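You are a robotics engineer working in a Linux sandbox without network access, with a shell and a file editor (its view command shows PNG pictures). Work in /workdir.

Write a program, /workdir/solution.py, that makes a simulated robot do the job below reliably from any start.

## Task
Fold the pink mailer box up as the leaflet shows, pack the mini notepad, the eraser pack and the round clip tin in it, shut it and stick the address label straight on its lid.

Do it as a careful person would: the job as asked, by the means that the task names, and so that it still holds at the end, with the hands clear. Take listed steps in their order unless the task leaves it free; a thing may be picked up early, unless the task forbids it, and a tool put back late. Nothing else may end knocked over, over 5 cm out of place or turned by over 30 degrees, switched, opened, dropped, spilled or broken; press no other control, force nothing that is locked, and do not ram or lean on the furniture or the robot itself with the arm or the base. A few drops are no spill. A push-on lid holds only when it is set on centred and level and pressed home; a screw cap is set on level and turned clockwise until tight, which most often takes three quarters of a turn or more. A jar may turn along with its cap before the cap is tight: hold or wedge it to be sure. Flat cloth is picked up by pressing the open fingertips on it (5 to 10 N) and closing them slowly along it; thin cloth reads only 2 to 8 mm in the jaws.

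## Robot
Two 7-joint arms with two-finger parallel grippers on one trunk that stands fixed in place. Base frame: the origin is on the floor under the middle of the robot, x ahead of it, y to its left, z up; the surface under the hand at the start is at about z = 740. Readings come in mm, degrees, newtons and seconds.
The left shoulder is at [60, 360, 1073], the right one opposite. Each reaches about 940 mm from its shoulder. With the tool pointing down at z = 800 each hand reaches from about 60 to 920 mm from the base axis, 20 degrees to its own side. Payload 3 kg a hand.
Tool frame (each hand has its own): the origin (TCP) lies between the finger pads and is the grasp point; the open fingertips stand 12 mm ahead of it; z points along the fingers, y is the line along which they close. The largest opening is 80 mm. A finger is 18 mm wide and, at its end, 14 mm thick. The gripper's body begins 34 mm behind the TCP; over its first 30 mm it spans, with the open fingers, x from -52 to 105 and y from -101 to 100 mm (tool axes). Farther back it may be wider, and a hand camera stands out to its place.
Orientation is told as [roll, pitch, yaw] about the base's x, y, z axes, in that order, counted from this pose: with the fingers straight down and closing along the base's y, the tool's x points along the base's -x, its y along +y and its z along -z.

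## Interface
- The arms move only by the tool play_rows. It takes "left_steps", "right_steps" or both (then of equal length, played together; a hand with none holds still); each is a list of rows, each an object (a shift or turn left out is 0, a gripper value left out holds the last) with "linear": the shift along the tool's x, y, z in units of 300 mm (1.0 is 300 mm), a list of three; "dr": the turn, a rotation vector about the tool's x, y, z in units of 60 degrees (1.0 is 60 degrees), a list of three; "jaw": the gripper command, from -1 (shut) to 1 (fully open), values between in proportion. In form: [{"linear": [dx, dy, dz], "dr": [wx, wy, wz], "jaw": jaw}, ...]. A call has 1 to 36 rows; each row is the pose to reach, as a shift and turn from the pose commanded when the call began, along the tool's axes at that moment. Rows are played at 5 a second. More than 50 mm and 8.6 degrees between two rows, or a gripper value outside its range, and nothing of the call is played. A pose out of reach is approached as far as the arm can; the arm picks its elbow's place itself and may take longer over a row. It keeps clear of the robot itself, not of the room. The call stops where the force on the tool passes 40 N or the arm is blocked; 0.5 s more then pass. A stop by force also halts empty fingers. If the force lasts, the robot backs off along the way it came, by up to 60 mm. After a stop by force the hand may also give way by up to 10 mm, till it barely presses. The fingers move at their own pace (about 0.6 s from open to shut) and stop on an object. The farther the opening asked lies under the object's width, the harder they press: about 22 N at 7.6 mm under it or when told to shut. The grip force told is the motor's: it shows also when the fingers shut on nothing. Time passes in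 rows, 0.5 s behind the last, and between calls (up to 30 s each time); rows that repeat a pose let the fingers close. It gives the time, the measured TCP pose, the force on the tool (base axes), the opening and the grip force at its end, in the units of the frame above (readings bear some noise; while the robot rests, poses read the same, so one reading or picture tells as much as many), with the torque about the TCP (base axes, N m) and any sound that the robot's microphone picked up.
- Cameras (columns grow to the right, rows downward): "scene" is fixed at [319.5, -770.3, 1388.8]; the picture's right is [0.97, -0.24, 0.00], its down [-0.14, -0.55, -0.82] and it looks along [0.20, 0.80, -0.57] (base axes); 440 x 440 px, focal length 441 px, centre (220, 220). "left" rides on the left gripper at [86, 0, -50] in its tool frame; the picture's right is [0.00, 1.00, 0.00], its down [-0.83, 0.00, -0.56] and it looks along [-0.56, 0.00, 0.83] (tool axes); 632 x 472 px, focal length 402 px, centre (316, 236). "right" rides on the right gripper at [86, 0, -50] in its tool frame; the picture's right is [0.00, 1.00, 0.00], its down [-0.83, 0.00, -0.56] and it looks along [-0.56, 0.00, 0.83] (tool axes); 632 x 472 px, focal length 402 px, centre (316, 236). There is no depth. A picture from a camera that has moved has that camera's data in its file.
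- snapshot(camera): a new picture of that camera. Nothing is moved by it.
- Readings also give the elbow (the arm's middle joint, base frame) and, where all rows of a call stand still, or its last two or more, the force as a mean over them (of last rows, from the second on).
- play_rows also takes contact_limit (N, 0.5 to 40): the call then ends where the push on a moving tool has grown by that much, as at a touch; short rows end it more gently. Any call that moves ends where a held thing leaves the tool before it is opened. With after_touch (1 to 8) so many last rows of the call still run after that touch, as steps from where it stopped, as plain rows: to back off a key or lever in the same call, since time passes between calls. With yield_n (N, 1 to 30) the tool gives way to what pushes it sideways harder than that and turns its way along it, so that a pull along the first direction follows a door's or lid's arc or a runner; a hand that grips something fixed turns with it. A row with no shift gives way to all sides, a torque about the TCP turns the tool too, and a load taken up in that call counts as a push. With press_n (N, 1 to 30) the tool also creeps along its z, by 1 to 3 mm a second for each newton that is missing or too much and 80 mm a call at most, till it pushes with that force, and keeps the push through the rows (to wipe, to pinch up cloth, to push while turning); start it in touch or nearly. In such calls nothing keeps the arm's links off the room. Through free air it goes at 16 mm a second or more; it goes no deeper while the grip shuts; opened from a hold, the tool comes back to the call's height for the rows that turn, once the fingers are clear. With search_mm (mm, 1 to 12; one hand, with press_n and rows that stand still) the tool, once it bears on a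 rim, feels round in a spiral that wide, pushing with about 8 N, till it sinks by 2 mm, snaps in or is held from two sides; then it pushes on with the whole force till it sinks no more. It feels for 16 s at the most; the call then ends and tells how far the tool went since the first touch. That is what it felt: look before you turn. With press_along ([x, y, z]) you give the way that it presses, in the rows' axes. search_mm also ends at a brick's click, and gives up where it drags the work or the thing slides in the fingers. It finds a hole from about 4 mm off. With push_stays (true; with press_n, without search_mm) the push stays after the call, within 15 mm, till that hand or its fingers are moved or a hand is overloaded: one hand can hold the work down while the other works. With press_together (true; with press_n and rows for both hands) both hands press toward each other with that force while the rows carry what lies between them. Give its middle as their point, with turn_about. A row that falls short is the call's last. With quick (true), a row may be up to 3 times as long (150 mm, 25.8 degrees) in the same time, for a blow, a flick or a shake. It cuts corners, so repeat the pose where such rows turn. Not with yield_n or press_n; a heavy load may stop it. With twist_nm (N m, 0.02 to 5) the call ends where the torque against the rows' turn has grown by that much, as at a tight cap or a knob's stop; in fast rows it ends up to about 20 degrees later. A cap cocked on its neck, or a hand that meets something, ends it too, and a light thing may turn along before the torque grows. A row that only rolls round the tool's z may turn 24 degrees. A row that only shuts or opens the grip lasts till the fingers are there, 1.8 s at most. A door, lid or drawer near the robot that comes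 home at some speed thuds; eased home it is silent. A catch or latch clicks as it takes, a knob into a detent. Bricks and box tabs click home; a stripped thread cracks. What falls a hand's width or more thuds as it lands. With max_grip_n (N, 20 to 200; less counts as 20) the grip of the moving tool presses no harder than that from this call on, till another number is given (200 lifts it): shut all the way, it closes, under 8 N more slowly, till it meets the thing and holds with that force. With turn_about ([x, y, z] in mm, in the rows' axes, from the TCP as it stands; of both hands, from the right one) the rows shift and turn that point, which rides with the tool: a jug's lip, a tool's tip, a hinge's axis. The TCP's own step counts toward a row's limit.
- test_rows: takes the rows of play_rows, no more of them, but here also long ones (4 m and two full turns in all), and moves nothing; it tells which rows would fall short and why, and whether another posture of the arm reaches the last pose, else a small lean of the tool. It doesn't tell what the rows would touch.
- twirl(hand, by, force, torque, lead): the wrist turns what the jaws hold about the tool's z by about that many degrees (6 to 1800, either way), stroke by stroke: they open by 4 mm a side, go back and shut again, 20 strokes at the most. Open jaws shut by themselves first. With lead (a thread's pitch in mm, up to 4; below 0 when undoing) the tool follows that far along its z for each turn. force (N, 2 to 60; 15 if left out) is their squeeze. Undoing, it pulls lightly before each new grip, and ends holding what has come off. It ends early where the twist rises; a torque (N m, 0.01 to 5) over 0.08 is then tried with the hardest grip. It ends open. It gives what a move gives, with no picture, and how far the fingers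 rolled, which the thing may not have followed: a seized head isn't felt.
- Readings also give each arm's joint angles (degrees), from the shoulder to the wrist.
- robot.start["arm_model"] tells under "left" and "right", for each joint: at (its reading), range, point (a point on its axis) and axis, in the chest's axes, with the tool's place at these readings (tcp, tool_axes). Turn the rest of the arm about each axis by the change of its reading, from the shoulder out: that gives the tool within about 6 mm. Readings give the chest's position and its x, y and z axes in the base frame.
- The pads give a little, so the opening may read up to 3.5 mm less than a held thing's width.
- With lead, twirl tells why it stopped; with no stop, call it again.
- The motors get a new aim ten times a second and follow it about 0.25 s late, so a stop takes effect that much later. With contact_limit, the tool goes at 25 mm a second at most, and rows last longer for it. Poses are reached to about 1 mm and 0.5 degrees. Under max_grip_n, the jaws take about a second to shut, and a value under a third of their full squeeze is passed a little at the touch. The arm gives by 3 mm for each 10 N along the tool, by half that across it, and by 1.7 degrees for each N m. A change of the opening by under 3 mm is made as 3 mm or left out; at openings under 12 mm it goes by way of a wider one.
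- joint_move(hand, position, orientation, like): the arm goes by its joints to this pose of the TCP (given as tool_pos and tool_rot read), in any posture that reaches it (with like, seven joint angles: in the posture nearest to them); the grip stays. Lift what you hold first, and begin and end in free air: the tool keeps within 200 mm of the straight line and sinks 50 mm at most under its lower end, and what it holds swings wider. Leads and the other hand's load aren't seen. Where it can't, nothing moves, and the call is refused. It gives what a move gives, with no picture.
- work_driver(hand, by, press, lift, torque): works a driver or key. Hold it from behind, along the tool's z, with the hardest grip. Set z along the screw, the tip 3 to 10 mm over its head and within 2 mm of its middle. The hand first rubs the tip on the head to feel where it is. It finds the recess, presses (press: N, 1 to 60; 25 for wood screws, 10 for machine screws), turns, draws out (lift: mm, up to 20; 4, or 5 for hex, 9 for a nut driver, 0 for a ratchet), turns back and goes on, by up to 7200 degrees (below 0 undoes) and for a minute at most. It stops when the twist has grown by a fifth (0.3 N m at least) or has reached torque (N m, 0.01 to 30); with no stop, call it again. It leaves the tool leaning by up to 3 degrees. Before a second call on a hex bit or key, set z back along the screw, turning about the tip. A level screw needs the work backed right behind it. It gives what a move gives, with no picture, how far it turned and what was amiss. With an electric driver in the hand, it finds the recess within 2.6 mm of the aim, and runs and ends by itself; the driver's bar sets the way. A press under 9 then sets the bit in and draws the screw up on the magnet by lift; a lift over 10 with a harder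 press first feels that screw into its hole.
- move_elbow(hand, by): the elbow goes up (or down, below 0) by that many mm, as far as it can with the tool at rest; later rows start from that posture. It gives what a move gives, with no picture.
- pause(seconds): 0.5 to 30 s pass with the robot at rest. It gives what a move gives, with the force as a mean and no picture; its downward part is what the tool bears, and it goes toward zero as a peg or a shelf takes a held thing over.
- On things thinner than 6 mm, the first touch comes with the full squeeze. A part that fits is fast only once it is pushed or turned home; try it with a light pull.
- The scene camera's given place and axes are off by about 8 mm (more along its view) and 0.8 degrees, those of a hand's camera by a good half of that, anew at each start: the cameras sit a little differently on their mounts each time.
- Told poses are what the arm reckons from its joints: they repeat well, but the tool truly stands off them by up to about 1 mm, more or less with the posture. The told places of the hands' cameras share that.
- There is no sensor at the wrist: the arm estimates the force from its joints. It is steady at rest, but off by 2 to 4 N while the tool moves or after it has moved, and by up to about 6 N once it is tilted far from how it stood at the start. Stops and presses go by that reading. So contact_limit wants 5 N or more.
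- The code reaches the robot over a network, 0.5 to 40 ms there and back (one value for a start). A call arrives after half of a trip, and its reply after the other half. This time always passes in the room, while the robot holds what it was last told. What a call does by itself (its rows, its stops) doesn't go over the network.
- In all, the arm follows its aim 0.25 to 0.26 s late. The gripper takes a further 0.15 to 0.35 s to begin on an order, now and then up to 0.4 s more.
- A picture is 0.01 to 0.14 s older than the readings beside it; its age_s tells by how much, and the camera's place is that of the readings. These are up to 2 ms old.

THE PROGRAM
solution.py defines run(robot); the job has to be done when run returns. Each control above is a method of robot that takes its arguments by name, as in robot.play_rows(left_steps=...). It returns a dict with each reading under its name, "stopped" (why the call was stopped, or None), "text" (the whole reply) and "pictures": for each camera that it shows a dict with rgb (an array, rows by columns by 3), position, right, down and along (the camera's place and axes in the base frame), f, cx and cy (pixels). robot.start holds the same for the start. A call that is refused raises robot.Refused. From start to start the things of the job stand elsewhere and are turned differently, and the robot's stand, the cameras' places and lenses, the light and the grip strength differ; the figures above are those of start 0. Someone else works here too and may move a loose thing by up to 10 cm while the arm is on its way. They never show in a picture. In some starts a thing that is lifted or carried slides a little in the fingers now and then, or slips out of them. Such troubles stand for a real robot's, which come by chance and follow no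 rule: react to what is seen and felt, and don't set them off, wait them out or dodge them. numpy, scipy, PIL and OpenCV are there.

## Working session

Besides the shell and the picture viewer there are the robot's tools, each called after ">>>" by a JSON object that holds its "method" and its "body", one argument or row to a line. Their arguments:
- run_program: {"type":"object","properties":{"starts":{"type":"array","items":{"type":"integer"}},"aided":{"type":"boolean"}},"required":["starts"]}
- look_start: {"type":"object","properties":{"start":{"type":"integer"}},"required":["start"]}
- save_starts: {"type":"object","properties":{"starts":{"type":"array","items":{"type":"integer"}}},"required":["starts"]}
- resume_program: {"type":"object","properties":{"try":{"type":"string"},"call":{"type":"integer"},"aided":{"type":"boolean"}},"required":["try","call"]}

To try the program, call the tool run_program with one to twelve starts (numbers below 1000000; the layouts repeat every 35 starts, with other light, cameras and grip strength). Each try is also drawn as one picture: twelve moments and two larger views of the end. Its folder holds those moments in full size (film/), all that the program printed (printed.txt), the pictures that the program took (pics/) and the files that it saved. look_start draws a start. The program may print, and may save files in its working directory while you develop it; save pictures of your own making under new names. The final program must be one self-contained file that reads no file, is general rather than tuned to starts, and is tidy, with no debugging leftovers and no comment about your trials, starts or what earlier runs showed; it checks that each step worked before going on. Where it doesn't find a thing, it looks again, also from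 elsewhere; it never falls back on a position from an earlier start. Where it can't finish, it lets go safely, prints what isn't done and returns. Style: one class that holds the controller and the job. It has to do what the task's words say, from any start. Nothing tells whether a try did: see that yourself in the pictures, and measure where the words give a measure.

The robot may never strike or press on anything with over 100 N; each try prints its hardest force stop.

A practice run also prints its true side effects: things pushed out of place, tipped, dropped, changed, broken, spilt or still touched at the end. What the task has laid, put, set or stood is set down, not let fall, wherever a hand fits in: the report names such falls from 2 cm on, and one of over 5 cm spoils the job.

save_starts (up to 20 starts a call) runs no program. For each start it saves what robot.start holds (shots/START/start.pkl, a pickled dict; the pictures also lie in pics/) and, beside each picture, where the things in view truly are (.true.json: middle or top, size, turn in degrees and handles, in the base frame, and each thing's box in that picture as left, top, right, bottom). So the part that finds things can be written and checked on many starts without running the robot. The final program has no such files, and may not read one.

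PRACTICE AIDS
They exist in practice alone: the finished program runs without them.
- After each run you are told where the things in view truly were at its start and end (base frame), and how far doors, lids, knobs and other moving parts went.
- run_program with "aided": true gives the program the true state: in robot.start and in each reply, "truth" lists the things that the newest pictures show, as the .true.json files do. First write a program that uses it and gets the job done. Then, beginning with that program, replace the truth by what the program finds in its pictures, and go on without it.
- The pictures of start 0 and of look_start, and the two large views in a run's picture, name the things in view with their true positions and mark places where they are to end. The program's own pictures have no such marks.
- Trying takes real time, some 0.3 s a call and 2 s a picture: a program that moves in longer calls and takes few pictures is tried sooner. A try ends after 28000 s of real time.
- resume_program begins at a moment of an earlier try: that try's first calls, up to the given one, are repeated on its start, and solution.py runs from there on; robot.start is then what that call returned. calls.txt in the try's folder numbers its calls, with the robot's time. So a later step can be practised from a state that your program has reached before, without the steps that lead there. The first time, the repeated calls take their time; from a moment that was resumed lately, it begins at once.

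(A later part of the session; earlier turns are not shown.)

>>> {"method": "resume_program", "body": {
  "try": "034_start0",
  "call": 149,
  "aided": true
}}

```text
start 0: the program ran to its end; ended at 303 s after 39 calls; force stops 0; side effects: order box right side is still touched; order box right inner is still touched; order box does not stay where it was left; picture: runs/038_start0/film.png
truly, at the start (base frame, mm): pink mailer box middle [461.0, -8.0, 741.0], turned -100.0 degrees; mini notepad middle [459.0, 330.0, 748.0], turned -101.0 degrees; pink mailer box inside top [464.0, -9.0, 743.0], turned -100.0 degrees; eraser pack middle [623.0, 186.0, 748.0], turned -102.0 degrees; round clip tin middle [407.0, 236.0, 748.0], turned 23.0 degrees; address label middle [624.0, -355.0, 815.0], turned -104.0 degrees; pink mailer box right lid wing middle [619.0, -146.0, 741.0], turned to 0.0 degrees (shut 90.0, open 0.0); pink mailer box right back ear middle [528.0, -137.0, 741.0], turned to 0.0 degrees (shut 90.0, open 0.0); pink mailer box lid middle [638.0, -40.0, 741.0], turned to -0.0 degrees (shut 90.0, open 0.0); pink mailer box right outer wall middle [438.0, -134.0, 741.0], turned to -0.0 degrees (shut 90.0, open 0.0); pink mailer box back wall middle [550.0, -24.0, 741.0], turned to -0.0 degrees (shut 90.0, open 0.0); pink mailer box right wall top middle [431.0, -171.0, 741.0], turned to 0.0 degrees (shut 90.0, open 0.0); label feeder middle [666.0, -365.0, 777.0], turned -104.0 degrees; pink mailer box right inner wall middle [424.0, -208.0, 741.0], turned to 0.0 degrees (shut 90.0, open 0.0); pink mailer box tuck flap middle [722.0, -56.0, 741.0], turned to -0.0 degrees (shut 90.0, open 0.0); pink mailer box right front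 ear middle [352.0, -105.0, 741.0], turned to -0.0 degrees (shut 90.0, open 0.0)
truly, at the end (base frame, mm): pink mailer box middle [436.0, -31.0, 818.0], turned -102.0 degrees; pink mailer box inside top [440.0, -32.0, 819.0], turned -102.0 degrees; eraser pack middle [623.0, 186.0, 748.0], turned -102.0 degrees; round clip tin middle [396.0, 239.0, 748.0], turned 25.0 degrees; address label middle [624.0, -355.0, 815.0], turned -104.0 degrees; pink mailer box right inner wall middle [424.0, -86.0, 881.0], turned to 113.1 degrees (shut 90.0, open 0.0); pink mailer box right outer wall middle [419.0, -112.0, 874.0], turned to 89.4 degrees (shut 90.0, open 0.0); pink mailer box right wall top middle [421.0, -102.0, 910.0], turned to 29.7 degrees (shut 90.0, open 0.0); pink mailer box right front ear middle [380.0, -100.0, 877.0], turned to 89.3 degrees (shut 90.0, open 0.0); pink mailer box right back ear middle [464.0, -117.0, 878.0], turned to 89.3 degrees (shut 90.0, open 0.0); pink mailer box front wall middle [373.0, -10.0, 850.0], turned to 75.0 degrees (shut 90.0, open 0.0); pink mailer box left inner wall middle [476.0, 162.0, 770.0], turned to 1.2 degrees (shut 90.0, open 0.0); pink mailer box left wall top middle [469.0, 126.0, 778.0], turned to 1.1 degrees (shut 90.0, open 0.0); pink mailer box back wall middle [505.0, -38.0, 849.0], turned to 68.5 degrees (shut 90.0, open 0.0); pink mailer box left front ear middle [396.0, 99.0, 820.0], turned to -1.1 degrees (shut 90.0, open 0.0); pink mailer box left outer wall middle [461.0, 90.0, 787.0], turned to 0.4 degrees (shut 90.0, open 0.0)
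truly, parts that move: pink mailer box right lid wing turns from 90 (shut) to 0 (open) degrees: 0 at the start, 0 to 0.1 on the way, 0.1 at the end; pink mailer box right back ear turns from 90 (shut) to 0 (open) degrees: 0 at the start, 0 to 89.5 on the way, 89.3 at the end; pink mailer box lid turns from 90 (shut) to 0 (open) degrees: -0 at the start, -0 to -0 on the way, -0 at the end; pink mailer box right outer wall turns from 90 (shut) to 0 (open) degrees: -0 at the start, -0 to 89.9 on the way, 89.4 at the end; pink mailer box back wall turns from 90 (shut) to 0 (open) degrees: -0 at the start, -0 to 72.8 on the way, 68.5 at the end; pink mailer box right wall top turns from 90 (shut) to 0 (open) degrees: 0 at the start, 0 to 31.7 on the way, 29.7 at the end; pink mailer box right inner wall turns from 90 (shut) to 0 (open) degrees: 0 at the start, 0 to 121 on the way, 113.1 at the end; pink mailer box tuck flap turns from 90 (shut) to 0 (open) degrees: -0 at the start, -0 to -0 on the way, -0 at the end
 -0 -13.1] F[-0.8 0 0.8] w62 g0 j78,31,-10 e595 l [1.8 99 4.5 -0 9.2 0] F[-2.6 4.2 25.6] w76 g0 j-60,48,59 e488 rbe=88 rfe=89 riw=68 row=88 rwt=16 box[440 -9.0 741],-12,0
283.6 179 r [-11.1 -79 69 0 -0 -10.4] F[-1.4 2.7 0.9] w62 g0 j76,32,-7 e584 l [1.8 99 4.4 -0 9.2 0] F[-3.3 5.3 26.2] w76 g0 j-60,48,59 e488 fw=75 rbe=89 rfe=89 riw=80 row=90 rwt=16 box[440 -9.0 741],-12,0
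285.8 left r [-10.8 -79 69 0 -0 -10.4] F[-1.5 1.9 0.7] w62 g0 j76,32,-7 e584 l [-9.7 200 114 0 1.9 -0] F[-1.9 0.9 -2.2] w76 g0 j-52,44,47 e582 bw=69 fw=75 rbe=89 rfe=89 riw=81 row=89 rwt=15 box[440 -9.0 741],-12,0
288.1 205 r [-10.2 -73 53 0 -0 -3.2] F[-0.4 0.7 0.8] w48 g1 j69,36,2 e558 l [-9.5 200 115 0 2.0 -0] F[-1.5 1.2 -2.6] w76 g0 j-52,45,47 e582 bw=69 fw=75 rbe=89 rfe=89 riw=105 row=90 rwt=15 box[440 -9.0 741],-12,0
289.5 215 r [-10.5 -72 43 0 0 -0.4] F[-1.3 2.2 1.0] w48 g1 j67,38,5 e546 l [-9.5 200 115 0 2.0 -0] F[-1.6 1.4 -2.4] w76 g0 j-52,45,47 e582 bw=69 fw=75 rbe=89 rfe=89 riw=116 row=89 rwt=14 box[440 -9.0 741],-12,0
290.9 225 r [-10.2 -72 32 0 0 -0.6] F[-2.0 1.4 3.5] w48 g1 j70,37,3 e539 l [-9.5 200 115 0 2.0 -0] F[-1.5 1.4 -2.5] w76 g0 j-52,45,47 e582 bw=69 fw=75 rbe=90 rfe=90 riw=121 row=90 rwt=16 box[440 -9.0 741],-12,0
293.2 j36 r [-10.3 -78 32 0 0 -0] F[-0.7 1.1 2.7] w41 g11 j69,37,3 e540 l [-9.5 200 115 0 2.0 -0] F[-1.6 1.3 -2.5] w76 g0 j-52,45,47 e582 bw=69 fw=75 rbe=89 rfe=90 riw=118 row=90 rwt=24 box[440 -13.0 741],-12,0
295.0 j22 r [-9.8 -84 32 0.3 0 -1.2] F[-2.3 -0 2.7] w37 g19 j71,36,0 e544 l [-9.5 200 115 0 2.0 -0] F[-1.4 1.4 -2.5] w76 g0 j-52,45,47 e582 bw=69 fw=75 rbe=89 rfe=90 riw=116 row=90 rwt=28 box[439 -18.0 741],-12,0
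297.2 j12 r [-9.9 -90 33 0 0 -0.7] F[-3.2 1.1 5.2] w36 g22 j71,36,0 e544 l [-9.6 200 115 0 2.0 -0] F[-1.5 1.4 -2.4] w76 g0 j-52,45,47 e582 bw=69 fw=75 rbe=89 rfe=90 riw=114 row=90 rwt=31 box[438 -22.0 741],-12,0
298.6 j0 r [-9.7 -90 33 0 0 -0.8] F[-2.9 0.6 5.2] w36 g21 j71,36,0 e544 l [-9.6 200 115 0 2.0 -0] F[-1.5 1.4 -2.5] w76 g0 j-52,45,47 e582 bw=69 fw=75 rbe=89 rfe=90 riw=114 row=90 rwt=32 box[438 -22.0 741],-12,0
301.0 open r [-9.8 -89 34 0 0 -2.1] F[-1.4 2.2 0.3] w36 g21 j72,36,-1 e548 l [-9.5 200 115 0 2.0 -0] F[-1.4 1.4 -2.4] w76 g0 j-52,45,47 e582 bw=69 fw=75 rbe=89 rfe=89 riw=113 row=89 rwt=32 box[438 -22.0 742],-12,0
302.8 up r [-10.5 -90 131 0 -0 -0.3] F[-2.1 2.2 -1.6] w34 g12 j52,43,12 e593 l [-9.5 199 115 0 2.0 -0] F[-1.5 1.4 -2.3] w76 g0 j-52,45,47 e582 bw=68 fw=75 rbe=89 rfe=89 riw=113 row=89 rwt=30 box[436 -32 818],-12,14
```

```bash
cd /workdir; ls; ls runs | tail -8; cat dev/mk.sh; cat dev/p.sh; wc dev/*.py
```

```text
__pycache__
dev
pics
runs
shots
solution.py
start0
view
031_start0
032_start0
033_start0
034_start0
035_start0
036_start0
037_start0
038_start0
#!/bin/bash
# usage: mk.sh 'statements'
cd /workdir; cat dev/lib1.py dev/job1.py > solution.py
printf 'def run(robot):\n    b=J(robot); b.look()\n    try:\n        %s\n    except SystemExit: pass\n' "$1" >> solution.py; python -m py_compile solution.py
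#!/bin/bash
# print log of newest run
d=$(ls -d /workdir/runs/*/ | sort | tail -1); echo $d; cut -c1-${2:-230} $d/printed.txt | head -${1:-200}
   23    71  1263 dev/arm.py
   88   296  4773 dev/cl.py
   18    63  1008 dev/geo.py
  132   367  8265 dev/job1.py
   16    58  1001 dev/lay.py
   33    96  1651 dev/lib0.py
   97   336  5354 dev/lib1.py
   23    48  1032 dev/maps.py
   16    66   786 dev/mont.py
   18    53  1153 dev/ortho.py
   10    28   457 dev/sheet.py
   12    44   645 dev/t1.py
   11    32   480 dev/tr.py
  497  1558 27868 total
```

```bash
cd /workdir; cat dev/lib1.py
```

```text
import numpy as np, cv2, json, time, pickle
from scipy.spatial.transform import Rotation as Rot
np.set_printoptions(precision=1,suppress=True,linewidth=200)
R0=np.diag([-1.,1,-1]); TABLE=740.
def rz(a): return Rot.from_euler('z',a,degrees=True).as_matrix()
def rpy(r,p,y): return Rot.from_euler('xyz',[r,p,y],degrees=True).as_matrix()@R0
def mat(q):
    R=Rot.from_rotvec([-q[5],q[4],0],degrees=True).as_matrix()@rz(q[3])@R0
    return np.array(q[:3])-12*R[:,2],R
def vec(p,R,near):
    up=-R[:,2]; a=np.degrees(np.arccos(np.clip(up[2],-1,1))); d=up[:2]/max(np.linalg.norm(up[:2]),1e-9)*a
    M=Rot.from_rotvec([-d[1],d[0],0],degrees=True).as_matrix().T@R@R0
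    y=np.degrees(np.arctan2(M[1,0],M[0,0])); y=near+(y-near+180)%360-180
    return np.r_[p+12*R[:,2],y,d]
fm=lambda v:'['+' '.join('%.0f'%x if abs(x)>30 or abs(x)<.25 else '%.1f'%x for x in v)+']'
class B:
    def __init__(s,robot):
        s.r=robot; s.last=robot.start; s.cmd={}
        for h in('left','right'):
            s.cmd[h]=s.meas(h)
        s.box=np.zeros(3); s.t0=time.time()
    def meas(s,h):
        j=s.last[h+'_joint angles']; p=np.array(s.last[h+'_tool_pos'],float)
        az=np.degrees(np.arctan2(p[1]-(360 if h=='left' else -360),p[0]-60))
        return vec(p,rpy(*s.last[h+'_tool_rot']),s.cmd[h][3] if h in s.cmd else az-j[6])
    def sync(s,h): s.cmd[h]=s.meas(h)
    def W(s,x,y,z,yaw=0,lx=0,ly=0):
        R=rz(s.box[2]); return np.r_[R@[x,y,z]+[s.box[0],s.box[1],TABLE],yaw+s.box[2],(R@[lx,ly,0])[:2]]
    def L(s,q):
        R=rz(-s.box[2]); return np.r_[R@(q[:3]-[s.box[0],s.box[1],TABLE]),q[3]-s.box[2],(R@[q[4],q[5],0])[:2]]
    def F(s,h): return rz(-s.box[2])@s.last[h+'_wrist_force']
    def go(s,h,*qs,jaw=None,step=40,ang=7,hold=0,**kw):
        return s.go2({h:qs},jaw={h:jaw},step=step,ang=ang,hold=hold,**kw)
    def go2(s,paths,jaw={},step=40,ang=7,hold=0,**kw):
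        s.log=getattr(s,'log',[])
        P={}
        for h,qs in paths.items():
            P[h]=[]; a=s.cmd[h]
            for q in qs:
                q=np.array(q,float)
                if len(q)==6: q=np.r_[q,np.nan if jaw.get(h) is None else jaw[h]]
                a=np.r_[a[:6],q[6]]; da=abs(q[3]-a[3])+np.linalg.norm(q[4:6]-a[4:6])
                n=max(1,int(np.ceil(max((np.linalg.norm(q[:3]-a[:3])+da*.21)/step,da/ang))))
                P[h]+=[a+(q-a)*k/n for k in range(1,n+1)]; a=q
        n=max(len(v) for v in P.values())+hold
        for h in P: P[h]+=[P[h][-1]]*(n-len(P[h]))
        for i in range(0,n,36):
            args={}
            for h in P:
                p0,Ra=mat(s.cmd[h]); rows=[]
                for q in P[h][i:i+36]:
                    p,R=mat(q)
                    row=dict(linear=(Ra.T@(p-p0)/300).tolist(),dr=(Rot.from_matrix(Ra.T@R).as_rotvec(degrees=True)/60).tolist())
                    if q[6]==q[6]: row['jaw']=float(np.clip(q[6]/40-1,-1,1))
                    rows.append(row)
                args[h+'_steps']=rows
            s.last=s.r.play_rows(**args,**kw)
            for h in P: s.cmd[h]=P[h][i:i+36][-1][:6]
            s.log.append({k:v for k,v in s.last.items() if k!='pictures'}); pickle.dump(s.log,open('log.pkl','wb'))
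            for l in s.last['text'].split('\n'):
                if not l.startswith(('t:','left_','right_','chest','stops so','left joints','right joints')): print('   |',l[:200])
            if s.last['stopped'] or 'out of reach' in s.last['text']:
                for h in P: s.sync(h)
                break
        return s.last
    def show(s,tag,*hs):
        print('%.1f'%s.last['t'],tag,*[f"{h[0]} {fm(s.L(s.meas(h)))} F{fm(s.F(h))} w{s.last[h+'_width']:.0f} g{s.last[h+'_grasp_force']:.0f} j{s.last[h+'_joint angles'][4]:.0f},{s.last[h+'_joint angles'][5]:.0f},{s.last[h+'_joint angles'][6]:.0f} e{s.last[h+'_elbow'][2]-740:.0f}" for h in hs],s.angles())
    def snap(s,c='scene'):
        r=s.r.snapshot(camera=c); s.last=dict(s.last); s.last['truth']=r.get('truth'); return r
    def truth(s): return {t['name']:t for t in (s.last.get('truth') or [])}
    def angles(s):
        T=s.truth(); o=[]
        for n,t in sorted(T.items()):
            if 'now' in t and abs(t['now'])>1.5: o.append(''.join(w[0] for w in n.split()[3:])+('d' if n.endswith('lid') else '')+'=%.0f'%t['now'])
        if 'pink mailer box' in T:
            t=T['pink mailer box']; o.append(f"box{fm(t['centre'])},{t['yaw']+90:.0f},{t['tilt']}")
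        return ' '.join(o)
    def truebox(s):
        T=s.truth(); t=T['pink mailer box']; s.box=np.array([t['centre'][0],t['centre'][1],(t['yaw']+90+180)%360-180])
sin=lambda a:np.sin(np.radians(a)); cos=lambda a:np.cos(np.radians(a))
def _test(s,paths,show=True):
    args={}
    n=max(len(v) for v in paths.values())
    for h,qs in paths.items():
        p0,Ra=mat(s.cmd[h]); rows=[]
        for q in list(qs)+[qs[-1]]*(n-len(qs)):
            p,R=mat(q); rows.append(dict(linear=(Ra.T@(p-p0)/300).tolist(),dr=(Rot.from_matrix(Ra.T@R).as_rotvec(degrees=True)/60).tolist()))
        args[h+'_steps']=rows
    try: r=s.r.test_rows(**args)
    except Exception as e: return 'REF '+str(e)[:200]
    return r['text']
B.test=_test
def _along(s,h,d): return (mat(s.cmd[h])[1].T@rz(s.box[2])@np.array(d,float)).tolist()
B.along=_along
def _hold(s,h,q,n=22):
    s.go(h,q,step=5); s.go(h,q,hold=6,press_n=n,push_stays=True,press_along=s.along(h,[0,0,-1])); s.sync(h)
B.hold=_hold
```

```bash
cd /workdir; cat dev/job1.py
```

```text
HAND={1:'left',-1:'right'}
class J(B):
    def up(s,h,z=200):
        q=s.L(s.cmd[h]); q[2]=max(q[2],z); s.go(h,s.W(*q))
    def chk(s,tag,*h):
        s.show(tag,*h)
        if s.last['stopped'] and 'changed by as much' not in s.last['text']: s.snap(); raise SystemExit
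    def look(s):
        s.snap(); T=s.truth()
        for c in ('right','left'):
            if 'pink mailer box' in s.truth(): break
            s.snap(c)
        s.truebox()
    def thrust(s,h,P,x0,R,fs,sg=1):
        """P(d,u,z,twist,roll): pose d along flap, u across"""
        s.go(h,P(x0+18,0,60,3,0),P(x0+18,0,8,3,0),jaw=48)
        s.go(h,P(x0+18,0,-2,3,0),step=1.2,contact_limit=5)
        z=s.L(s.meas(h))[2]+.2
        s.go(h,P(x0+18,0,z,3,0),hold=1)
        s.go(h,P(x0+3,0,z,3,0),step=1.2,contact_limit=5); s.show('edge',h)
        ax=(s.L(P(1,0,0,0,0))-s.L(P(0,0,0,0,0)))[:3]
        def at(): q=s.L(s.cmd[h]); return q[:3]@ax,q[2]
        def pr(q,**k):
            s.go(h,q,press_n=7,press_along=s.along(h,-ax),**k); s.sync(h); return at()
        d,_=at(); d,z=pr(P(d,0,z,3,0),hold=2); s.show('press',h)
        d,z=pr(P(d-400/R,0,z+R*.115,3,0),step=2.5); s.show('rise',h)
        d,z=pr(P(d,.6,z-38*sin(12),3,12),ang=2.5)
        d,z=pr(P(d,.6,z,-3,12),ang=2); s.show('swap',h)
        d,z=pr(P(d-R*.016,0,z+R*.09,-3,12),step=4); s.show('rise',h)
        s.go(h,*[P(d+(R+dr)*cos(f)-R*cos(12),0,z+(R+dr)*sin(f)-R*sin(12),-3,12) for f,dr in fs],step=12); s.show('arc',h)
    def flaphold(s,side):
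        h=HAND[side]; s.go(h,s.W(0,side*195,170,-90*side,0,18*side),s.W(0,side*195,15,-90*side,0,18*side),jaw=66)
        s.hold(h,s.W(0,side*195,5.5,-90*side,0,18*side),25)
    def back1(s):
        W=s.W; h='right'
        s.go2({'left':[W(-15,30,170,0,5,0),W(-15,30,15,0,5,0)],h:[W(315,-10,170,3)]},jaw={'left':66,h:48})
        s.hold('left',W(-15,30,4,0,5,0)); s.chk('hold','left')
        P=lambda d,u,z,tw,ro: W(d,-10+u,z,tw,0,-ro)
        s.thrust(h,P,297,239,[(16,.3),(20,.8),(25,1.3),(30,2),(36,2.5),(43,2.5),(50,2.5),(57,2.5),(64,2.5),(70,2.5)])
        s.last=s.r.pause(seconds=2)
        q=s.L(s.cmd[h]); s.go(h,*[W(56.4+250*cos(f)+12,-10,245*sin(f)-12,-3,0,-12) for f in (60,50,40)],W(310,-10,160,0),step=20); s.look(); s.chk('back1',h,'left')
    def back2(s):
        W=s.W; h='right'; s.up('left',170); s.flaphold(1); s.chk('hold','left')
        A=lambda f,ov=25: W(56.4+241*cos(f)+10,-40,241*sin(f)-ov,0,0,-12)
        s.go(h,W(310,-40,70,0,0,-12),jaw=0)
        for fs in ((24,30,36,43,50,60),(70,80,90,100)):
            s.go(h,*[A(f) for f in fs],step=15); s.chk('f%d'%fs[-1],h,'left')
        C=lambda t,r: W(56.4+r*cos(t)+1.5*sin(t)+9,-40,1.5+r*sin(t)-1.5*cos(t),0,0,-12)
        for t in (110,120,130,137,143):
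            s.go(h,C(t,215),step=15); s.chk('t%d'%t,h,'left')
        s.last=s.r.pause(seconds=5); s.snap(); s.chk('held',h,'left')
        s.go(h,C(130,220),C(115,225),C(100,228),C(85,230),C(72,235),C(72,290),step=25); s.look(); s.chk('free',h,'left')
    def front2(s):
        W=s.W; h='right'; o=(0,-10,-12)
        P=lambda t,r=60: W(-56.5-r*cos(t)-1.5*sin(t)-9,-25,3.5+r*sin(t)-1.5*cos(t),*o)
        s.go(h,W(-60,-60,290,*o),W(-120,-40,150,*o),W(-120,-25,50,*o))
        s.go(h,*[P(t) for t in np.linspace(60,128,9)],step=8); s.chk('128',h,'left')
        s.go(h,P(138),step=1.5,contact_limit=6); s.chk('138',h,'left')
        s.last=s.r.pause(seconds=5); s.chk('held',h,'left')
        s.go(h,*[P(t) for t in np.linspace(125,65,5)],W(-110,-25,130,*o),step=20); s.look(); s.chk('free',h,'left')
    def ep(s,th,end,sg,f,r,e,b):
        a=np.array([end*cos(th),0,sin(th)]); n=np.array([-end*sin(th),0,cos(th)]); o=np.array([0,sg,0.])
        return np.array([end*56.4,sg*90,1.5])+r*a+e*(cos(f)*o+sin(f)*n)-b*(cos(f)*n-sin(f)*o)
    def at(s,P,K,o,sg):
        """right-side pose whose hand point K lies at P, mirrored for the left"""
        R=mat(np.r_[0,0,0,o])[1]; q=np.r_[P-R@[K[0],K[1],-K[2]],o]
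        return s.W(*(q*[1,-sg,1,-sg,1,-sg]))
    def frontear(s,sg,th=80):
        h=HAND[sg]; o=HAND[-sg]
        FS=[-20,0,25,50,75,100,118,140]
        V=np.array([(44,-9,50,-18,-3),(44,-9,50,-18,-3),(46,-9,54,-18,-6),(46,-9,54,-16,-10),(46,-9,54,-10,-12),(44,4,54,-6,-12),(44,9,54,-4,-12),(44,9,54,-4,-12)])
        def E(f,r=30,de=0):
            e,u,v,lx,ly=[np.interp(f,FS,c) for c in V.T]
            return s.at(s.ep(th,-1,-1,f,r,e+de,1.5),(u,v,0),(0,lx,ly),sg)
        s.go(h,E(-18,130),jaw=80); s.elbow(h,370)
        s.go(h,E(-18)); s.go(h,*[E(f) for f in(0,25,50)],step=8); s.snap(); s.chk('f50',h,o)
        s.go(h,*[E(f) for f in(75,100,120)],step=8); s.snap(); s.chk('f120',h,o)
        s.go(h,E(132),step=2); s.last=s.r.pause(seconds=4); s.snap(); s.chk('held',h,o)
        s.go(h,E(110),E(85),E(65,35,8),E(65,110,8),step=20); s.snap(); s.chk('free',h,o)
    def backear(s,sg,th=79):
        h=HAND[sg]; o=HAND[-sg]
        FS=[-8,20,45,70,120]; V=np.array([[50,-33,-27,48],[26,-28,-18,47],[18,-28,-18,44],[7,-28,-12,42],[3,-30,-5,43]])
        def E(f,d=(0,0,0)):
            *o,r=[np.interp(f,FS,c) for c in V.T]; k=np.clip((f-20)/40,0,1)
            return s.at(s.ep(th,1,-1,f,r,52.5-9*k,1.5+4*k)+d,(3*(1-k),54,9*(1-k)),o,sg)
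        s.go(h,E(45,(0,-50,50)),E(-8,(-15,-45,20)),E(-8,(4,-22,4)),E(-10),step=25); s.snap(); s.chk('b0',h,o)
        for fs in((0,10,20),(32,45,57,70),(90,110,122)):
            s.go(h,*[E(f) for f in fs],step=8,ang=4); s.snap(); s.chk('b%d'%fs[-1],h,o)
        s.go(h,E(132),step=2); s.last=s.r.pause(seconds=4); s.snap(); s.chk('held',h,o)
        s.go(h,E(110),E(85),E(70,(0,-15,0)),E(70,(-20,-50,70)),step=20); s.snap(); s.chk('free',h,o)
    def elbow(s,h,z):
        s.last=s.r.move_elbow(hand=h,by=float(z+740-s.last[h+'_elbow'][2])); print(s.last['text'][:200].split('t:')[0])
    def basehold(s,y=100):
        W=s.W; h='left'; q=s.L(s.cmd[h])
        s.go(h,W(0,200,150,q[3],0,10),W(-10,200,150,q[3]//360*360+360*(q[3]%360>180),0,0),jaw=76); s.sync(h); s.cmd[h][3]=(s.cmd[h][3]+180)%360-180
        s.elbow(h,420)
        s.go(h,W(-10,y,130,0,0,0),W(-6,y,60,0,5,0),W(0,y,15,0,10,0),step=20); s.chk('basehold',h)
        s.hold(h,W(0,y,5,0,10,0),25); s.snap(); s.chk('basehold',h)
    def flap(s,al,be,l,k=.5):
        d=lambda t:np.array([cos(t),sin(t)])
        return np.array([93.2,1.5])+69.1*d(al)+6.8*d(al+be*k)+l*d(al+be)-1.5*d(al+be+90)
    def side(s,sg,x=-10,jaw=62):
        h=HAND[sg]; o=HAND[-sg]; W=s.W
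        def P(rho,z,roll=0,j=jaw): return s.at(np.array([x,-rho,z]),(0,j/2+14,0),(0,0,-roll),sg)
        s.go(h,P(246,110,-1),P(246,8,-1),jaw=jaw); s.chk('down',h,o)
        s.go(h,P(246,-2,-1),step=1.2,contact_limit=5)
        here=lambda: s.L(s.meas(h))[:3]-s.L(P(0,0,-1))[:3]
        z=here()[2]+.3
        s.go(h,P(246,z,-1),hold=1)
        s.go(h,P(230,z,-1),step=1.2,contact_limit=5); s.show('edge',h,o)
        s.go(h,P(sg*here()[1],z,-1),hold=2,press_n=7,press_along=s.along(h,[0,-sg,0])); s.sync(h); s.show('press',h,o)
        off=np.array([sg*here()[1]-236.,z-.5]); print(off)
        def Q(al,be,up,roll=0,k=1):
            if al+be<=90: p=s.flap(al,be,67,.8)-[0,up]
            else: p=s.flap(al,be,67-up,.8)
            return P(*(p+off*k),roll)
        def look(t): s.snap(h); s.chk(t,h,o)
        s.go(h,*[Q(0,b,-.3) for b in(4,8,14,22,30,38,46,55)],step=4,hold=3); look('55')
        s.go(h,P(235,50),P(250,30),P(248,13),step=15); s.sync(h); look('rest')
        s.go(h,Q(0,22,15),Q(0,32,15),Q(2,44,15),Q(6,56,15),Q(12,66,15),Q(16,74,16,3),step=6); look('90')
        s.go(h,Q(30,76,16,6,.5),Q(50,76,16,12,0),Q(70,76,16,15,0),step=8); look('146')
        s.go(h,Q(82,76,16,15,0),Q(90,77,16,13,0),step=6); look('167')
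        s.go(h,Q(91,88,16,10,0),step=4); look('179')
        q=s.L(s.cmd[o]); s.go(o,W(*(q+[-3,0,12,0,0,0])),W(*(q+[-10,-sg*80,16,0,-4,0])),W(*(q+[-10,-sg*100,120,0,-8,0]))); look('left')
        C=lambda rho,z,roll,j: np.r_[W(x,sg*rho,z,0,0,sg*roll),j]
        s.go(h,C(77,60,6,56),C(73,52,3,48),step=3,hold=2); look('205')
        s.go(h,C(72,42,0,48),step=3); look('215')
        s.go(h,C(72,30,0,48),step=3); look('225')
        for j in(36,22,12,0):
            s.go(h,C(min(96-j/2,89.8),30,0,j),step=3,hold=3); look('j%d'%j)
        s.go(h,C(89.8,30,0,30),hold=4); look('open')
        s.go(h,C(89.8,130,0,30)); look('up')
```

```bash
cd /workdir; cat dev/cl.py; cat runs/038_start0/printed.txt | cut -c1-220
```

```text
import numpy as np, cv2, sys
sys.path.insert(0,'/workdir/dev')
from lib1 import *
def fill(poly,st=3.):
    poly=np.array(poly,float); lo=poly.min(0); hi=poly.max(0); P=[]
    for x in np.arange(lo[0],hi[0],st):
        for y in np.arange(lo[1],hi[1],st):
            if cv2.pointPolygonTest(poly.astype('f4'),(x,y),False)>=0: P.append((x,y))
    for a,b in zip(poly,np.roll(poly,-1,0)):
        n=int(np.linalg.norm(b-a)/1.5)+1
        P+=[a+(b-a)*k/n for k in range(n)]
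    P=np.array(P); return np.c_[P,np.full(len(P),1.5)]
def rect(x0,x1,y0,y1): return [(x0,y0),(x1,y0),(x1,y1),(x0,y1)]
# name: parent, polygon, hinge point, outward dir
PAN={'base':(None,rect(-56.4,56.4,-93,93),None,None),
 'fw':('base',rect(-125.3,-56.5,-90,90),(-56.5,0),(-1,0)),
 'bw':('base',rect(56.4,125.4,-90,90),(56.4,0),(1,0)),
 'ld':('bw',rect(125.4,234.9,-82,82),(125.4,0),(1,0)),
 'tf':('ld',[(234.9,-77),(280,-77),(292,-70),(297,-58),(297,58),(292,70),(280,77),(234.9,77)],(234.9,0),(1,0))}
for n,g in(('l',1),('r',-1)):
    S=lambda p:[(x,y*g) for x,y in p]
    ear=[(59.5,90),(123.5,90),(118,122),(107.5,142.5),(59.5,142.5)]
    PAN[n+'be']=('bw',S(ear),(0,90*g),(0,g)); PAN[n+'fe']=('fw',S([(-x,y) for x,y in ear]),(0,90*g),(0,g))
    PAN[n+'ow']=('base',S(rect(-58,58,93.2,162.3)),(0,93.2*g),(0,g))
    PAN[n+'wt']=(n+'ow',S(rect(-55,55,162.3,169.1)),(0,162.3*g),(0,g))
    PAN[n+'iw']=(n+'wt',S([(-54,169.1),(54,169.1),(51,236),(40,236),(40,239),(20,239),(20,236),(-20,236),(-20,239),(-40,239),(-40,236),(-51,236)]),(0,169.1*g),(0,g))
    PAN[n+'lw']=('ld',S([(128,82),(228,82),(207,142),(174,142),(152,133),(137,114)]),(0,82*g),(0,g))
PTS={k:fill(v[1]) for k,v in PAN.items()}
def xf(n,A,P):
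    while PAN[n][0]:
        par,_,h,d=PAN[n]; h=np.array([*h,1.5]); ax=np.cross([*d,0],[0,0,1])
        P=Rot.from_rotvec(ax*A.get(n,0),degrees=True).apply(P-h)+h; n=par
    return P
def panels(A): return {n:xf(n,A,PTS[n]) for n in PAN}
def parts(jaw):
    j=jaw/2; o={}
    for g in(1,-1):
        o['tip%+d'%g]=((-9,9),sorted((g*j,g*(j+14))),(0,18))
        o['mid%+d'%g]=((-9,9),sorted((g*j,g*(j+19))),(18,32))
        o['top%+d'%g]=((-10,10),sorted((g*j,g*(j+26))),(32,46))
    o['body']=((-22,22),(-102,102),(46,60)); o['body2']=((-31,31),(-102,102),(60,112))
    o['block']=((-54,-29),(-17,17),(59,96)); o['cam']=((72,110),(-13,13),(60,96)); o['rod']=((30,90),(-6,6),(80,115))
    o['wrist']=((-46,46),(-46,46),(112,300))
    return o
def local(q,P):
    p,R=mat(q); X=(P-(p+12*R[:,2]))@R; X[:,2]*=-1; return X
def clear(q,jaw,A,lim=12,extra={}):
    out=[]; pn=panels(A); pn.update(extra)
    p,R=mat(q); tip=p+12*R[:,2]
    for hn,b in parts(jaw).items():
        b=np.array(b,float); c=b.mean(1); h=(b[:,1]-b[:,0])/2
        cor=np.array([[x,y,-z] for x in b[0] for y in b[1] for z in b[2]])@R.T+tip
        if cor[:,2].min()<lim: out.append((cor[:,2].min(),hn,'table'))
        for n,P in pn.items():
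            d=abs(local(q,P)-c)-h; d=(np.linalg.norm(np.maximum(d,0),axis=1)+np.minimum(d.max(1),0)).min()-1.5
            if d<lim: out.append((d,hn,n))
    return sorted(out)
def pc(q,jaw,A,lim=12,tag='',**k): print(tag,fm(q),' '.join('%s/%s:%.0f'%(h,n,d) for d,h,n in clear(q,jaw,A,lim,**k)[:7]))
def dist(q,jaw,P):
    X=local(q,P); best=1e9,None
    for hn,b in parts(jaw).items():
        b=np.array(b,float); d=abs(X-b.mean(1))-(b[:,1]-b[:,0])/2
        d=(np.linalg.norm(np.maximum(d,0),axis=1)+np.minimum(d.max(1),0)).min()-1.5
        if d<best[0]: best=d,hn
    return best
def push(qs,jaw,A,name,f0=0,n=6,lim=8,dirn=1):
    """quasi-static: how far the panel is pushed along the path"""
    f=f0; qs=[np.array(q,float) for q in qs]
    for i,q in enumerate(qs):
        for k in (range(1,n+1) if i else [n]):
            p=qs[i-1]+(q-qs[i-1])*k/n if i else q
            while dist(p,jaw,xf(name,dict(A,**{name:f}),PTS[name]))[0]<0 and abs(f)<170: f+=dirn
        pc(q,jaw,dict(A,**{name:f}),lim,tag='%4d'%f)
def ep(th,end,sg,f,r,e,b):
    a=np.array([end*cos(th),0,sin(th)]); n=np.array([-end*sin(th),0,cos(th)]); o=np.array([0,sg,0.])
    return np.array([end*56.4,sg*90,1.5])+r*a+e*(cos(f)*o+sin(f)*n)-b*(cos(f)*n-sin(f)*o)
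def tab(q,jaw):
    p,R=mat(q); tip=p+12*R[:,2]
    return min((np.array([[x,y,-z] for x in b[0] for y in b[1] for z in b[2]])@R.T+tip)[:,2].min() for b in parts(jaw).values())
def handpts(q,jaw,st=8):
    p,R=mat(q); tip=p+12*R[:,2]; P=[]
    for b in parts(jaw).values():
        g=np.stack(np.meshgrid(*[np.linspace(l,h,int((h-l)/st)+2) for l,h in b]),-1).reshape(-1,3)
        b=np.array(b); P.append(g[((g==b[:,0])|(g==b[:,1])).any(1)])
    return (np.vstack(P)*[1,1,-1])@R.T+tip
def at(P,K,o):
    """pose with orientation o whose hand point K=(u,v,s) lies at P"""
    R=mat(np.r_[0,0,0,o])[1]; return np.r_[P-R@[K[0],K[1],-K[2]],o]
257.8 down r [-9.6 -290 8.3 0 -0 1.0] F[-2.0 2.2 0] w62 g0 j88,28,-35 e563 l [1.6 99 4.5 0 9.3 0] F[-2.6 4.0 22.4] w76 g0 j-60,48,59 e487 bw=73 fw=77 box[440 -9.0 741],-12,0
   | stopped in row 9 (right hand): the force on the tool changed by as much as was asked; the commanded pose now lies on the row's line, as far along as the tool got
   | stopped in row 10 (right hand): the force on the tool changed by as much as was asked; the commanded pose now lies on the row's line, as far along as the tool got
263.5 edge r [-9.5 -282 1.6 -0.3 0 1.0] F[-0.8 1.2 0.6] w62 g0 j89,29,-35 e555 l [1.6 99 4.5 0 9.3 0] F[-5.7 3.5 26.0] w76 g0 j-60,48,59 e487 bw=73 fw=77 box[440 -9.0 741],-12,0
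264.6 press r [-9.5 -280 1.6 -0 -0 1.3] F[-0.3 -7.3 1.0] w60 g0 j89,28,-34 e555 l [1.7 99 4.5 0 9.3 0] F[-5.9 4.1 26.1] w76 g0 j-60,48,59 e487 bw=73 fw=77 box[440 -9.0 741],-12,0
[-0.6  0.4]
270.0 55 r [-10.4 -248 62 -0 0.3 -0] F[-0.7 -0.5 1.7] w62 g0 j68,29,-16 e602 l [1.7 99 4.5 -0 9.2 0] F[-3.4 5.4 26.0] w76 g0 j-60,48,59 e488 bw=73 fw=77 riw=44 rwt=16 box[440 -9.0 741],-12,0
272.0 rest r [-10.4 -289 12.5 -0 0.3 -0] F[-2.3 1.7 -0] w62 g0 j86,28,-36 e571 l [1.8 99 4.5 -0 9.2 0] F[-3.6 5.2 25.7] w76 g0 j-60,48,59 e488 bw=73 fw=77 riw=18 rwt=3 box[440 -9.0 741],-12,0
277.1 90 r [-10.1 -208 77 0 -0 -3.2] F[-0 -2.2 0] w62 g0 j64,28,-10 e615 l [1.8 99 4.5 -0 9.2 0] F[-3.0 4.7 25.6] w76 g0 j-60,48,59 e488 bw=73 fw=77 rfe=77 riw=62 row=16 rwt=17 box[440 -9.0 741],-12,0
280.5 146 r [-10.5 -115 91 0.4 -0 -15.0] F[-0.3 2.0 1.3] w62 g0 j76,28,-15 e618 l [1.8 99 4.4 -0 9.2 0] F[-3.3 4.4 26.1] w76 g0 j-60,48,59 e488 rbe=80 rfe=82 riw=66 row=68 rwt=16 box[440 -9.0 741],-12,0
282.5 167 r [-11.0 -82 78 0 -0 -13.1] F[-0.8 0 0.8] w62 g0 j78,31,-10 e595 l [1.8 99 4.5 -0 9.2 0] F[-2.6 4.2 25.6] w76 g0 j-60,48,59 e488 rbe=88 rfe=89 riw=68 row=88 rwt=16 box[440 -9.0 741],-12,0
283.6 179 r [-11.1 -79 69 0 -0 -10.4] F[-1.4 2.7 0.9] w62 g0 j76,32,-7 e584 l [1.8 99 4.4 -0 9.2 0] F[-3.3 5.3 26.2] w76 g0 j-60,48,59 e488 fw=75 rbe=89 rfe=89 riw=80 row=90 rwt=16 box[440 -9.0 741],-12,0
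285.8 left r [-10.8 -79 69 0 -0 -10.4] F[-1.5 1.9 0.7] w62 g0 j76,32,-7 e584 l [-9.7 200 114 0 1.9 -0] F[-1.9 0.9 -2.2] w76 g0 j-52,44,47 e582 bw=69 fw=75 rbe=89 rfe=89 riw=81 row=89 rwt=15 box[440 -9.0 741],-12,0
288.1 205 r [-10.2 -73 53 0 -0 -3.2] F[-0.4 0.7 0.8] w48 g1 j69,36,2 e558 l [-9.5 200 115 0 2.0 -0] F[-1.5 1.2 -2.6] w76 g0 j-52,45,47 e582 bw=69 fw=75 rbe=89 rfe=89 riw=105 row=90 rwt=15 box[440 -9.0 741],-12,0
289.5 215 r [-10.5 -72 43 0 0 -0.4] F[-1.3 2.2 1.0] w48 g1 j67,38,5 e546 l [-9.5 200 115 0 2.0 -0] F[-1.6 1.4 -2.4] w76 g0 j-52,45,47 e582 bw=69 fw=75 rbe=89 rfe=89 riw=116 row=89 rwt=14 box[440 -9.0 741],-12,0
290.9 225 r [-10.2 -72 32 0 0 -0.6] F[-2.0 1.4 3.5] w48 g1 j70,37,3 e539 l [-9.5 200 115 0 2.0 -0] F[-1.5 1.4 -2.5] w76 g0 j-52,45,47 e582 bw=69 fw=75 rbe=90 rfe=90 riw=121 row=90 rwt=16 box[440 -9.0 741],-12,0
293.2 j36 r [-10.3 -78 32 0 0 -0] F[-0.7 1.1 2.7] w41 g11 j69,37,3 e540 l [-9.5 200 115 0 2.0 -0] F[-1.6 1.3 -2.5] w76 g0 j-52,45,47 e582 bw=69 fw=75 rbe=89 rfe=90 riw=118 row=90 rwt=24 box[440 -13.0 741],-12,0
295.0 j22 r [-9.8 -84 32 0.3 0 -1.2] F[-2.3 -0 2.7] w37 g19 j71,36,0 e544 l [-9.5 200 115 0 2.0 -0] F[-1.4 1.4 -2.5] w76 g0 j-52,45,47 e582 bw=69 fw=75 rbe=89 rfe=90 riw=116 row=90 rwt=28 box[439 -18.0 741],-12,0
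297.2 j12 r [-9.9 -90 33 0 0 -0.7] F[-3.2 1.1 5.2] w36 g22 j71,36,0 e544 l [-9.6 200 115 0 2.0 -0] F[-1.5 1.4 -2.4] w76 g0 j-52,45,47 e582 bw=69 fw=75 rbe=89 rfe=90 riw=114 row=90 rwt=31 box[438 -22.0 741],-12,0
298.6 j0 r [-9.7 -90 33 0 0 -0.8] F[-2.9 0.6 5.2] w36 g21 j71,36,0 e544 l [-9.6 200 115 0 2.0 -0] F[-1.5 1.4 -2.5] w76 g0 j-52,45,47 e582 bw=69 fw=75 rbe=89 rfe=90 riw=114 row=90 rwt=32 box[438 -22.0 741],-12,0
301.0 open r [-9.8 -89 34 0 0 -2.1] F[-1.4 2.2 0.3] w36 g21 j72,36,-1 e548 l [-9.5 200 115 0 2.0 -0] F[-1.4 1.4 -2.4] w76 g0 j-52,45,47 e582 bw=69 fw=75 rbe=89 rfe=89 riw=113 row=89 rwt=32 box[438 -22.0 742],-12,0
302.8 up r [-10.5 -90 131 0 -0 -0.3] F[-2.1 2.2 -1.6] w34 g12 j52,43,12 e593 l [-9.5 199 115 0 2.0 -0] F[-1.5 1.4 -2.3] w76 g0 j-52,45,47 e582 bw=68 fw=75 rbe=89 rfe=89 riw=113 row=89 rwt=30 box[436 -32 818],-12,14
```

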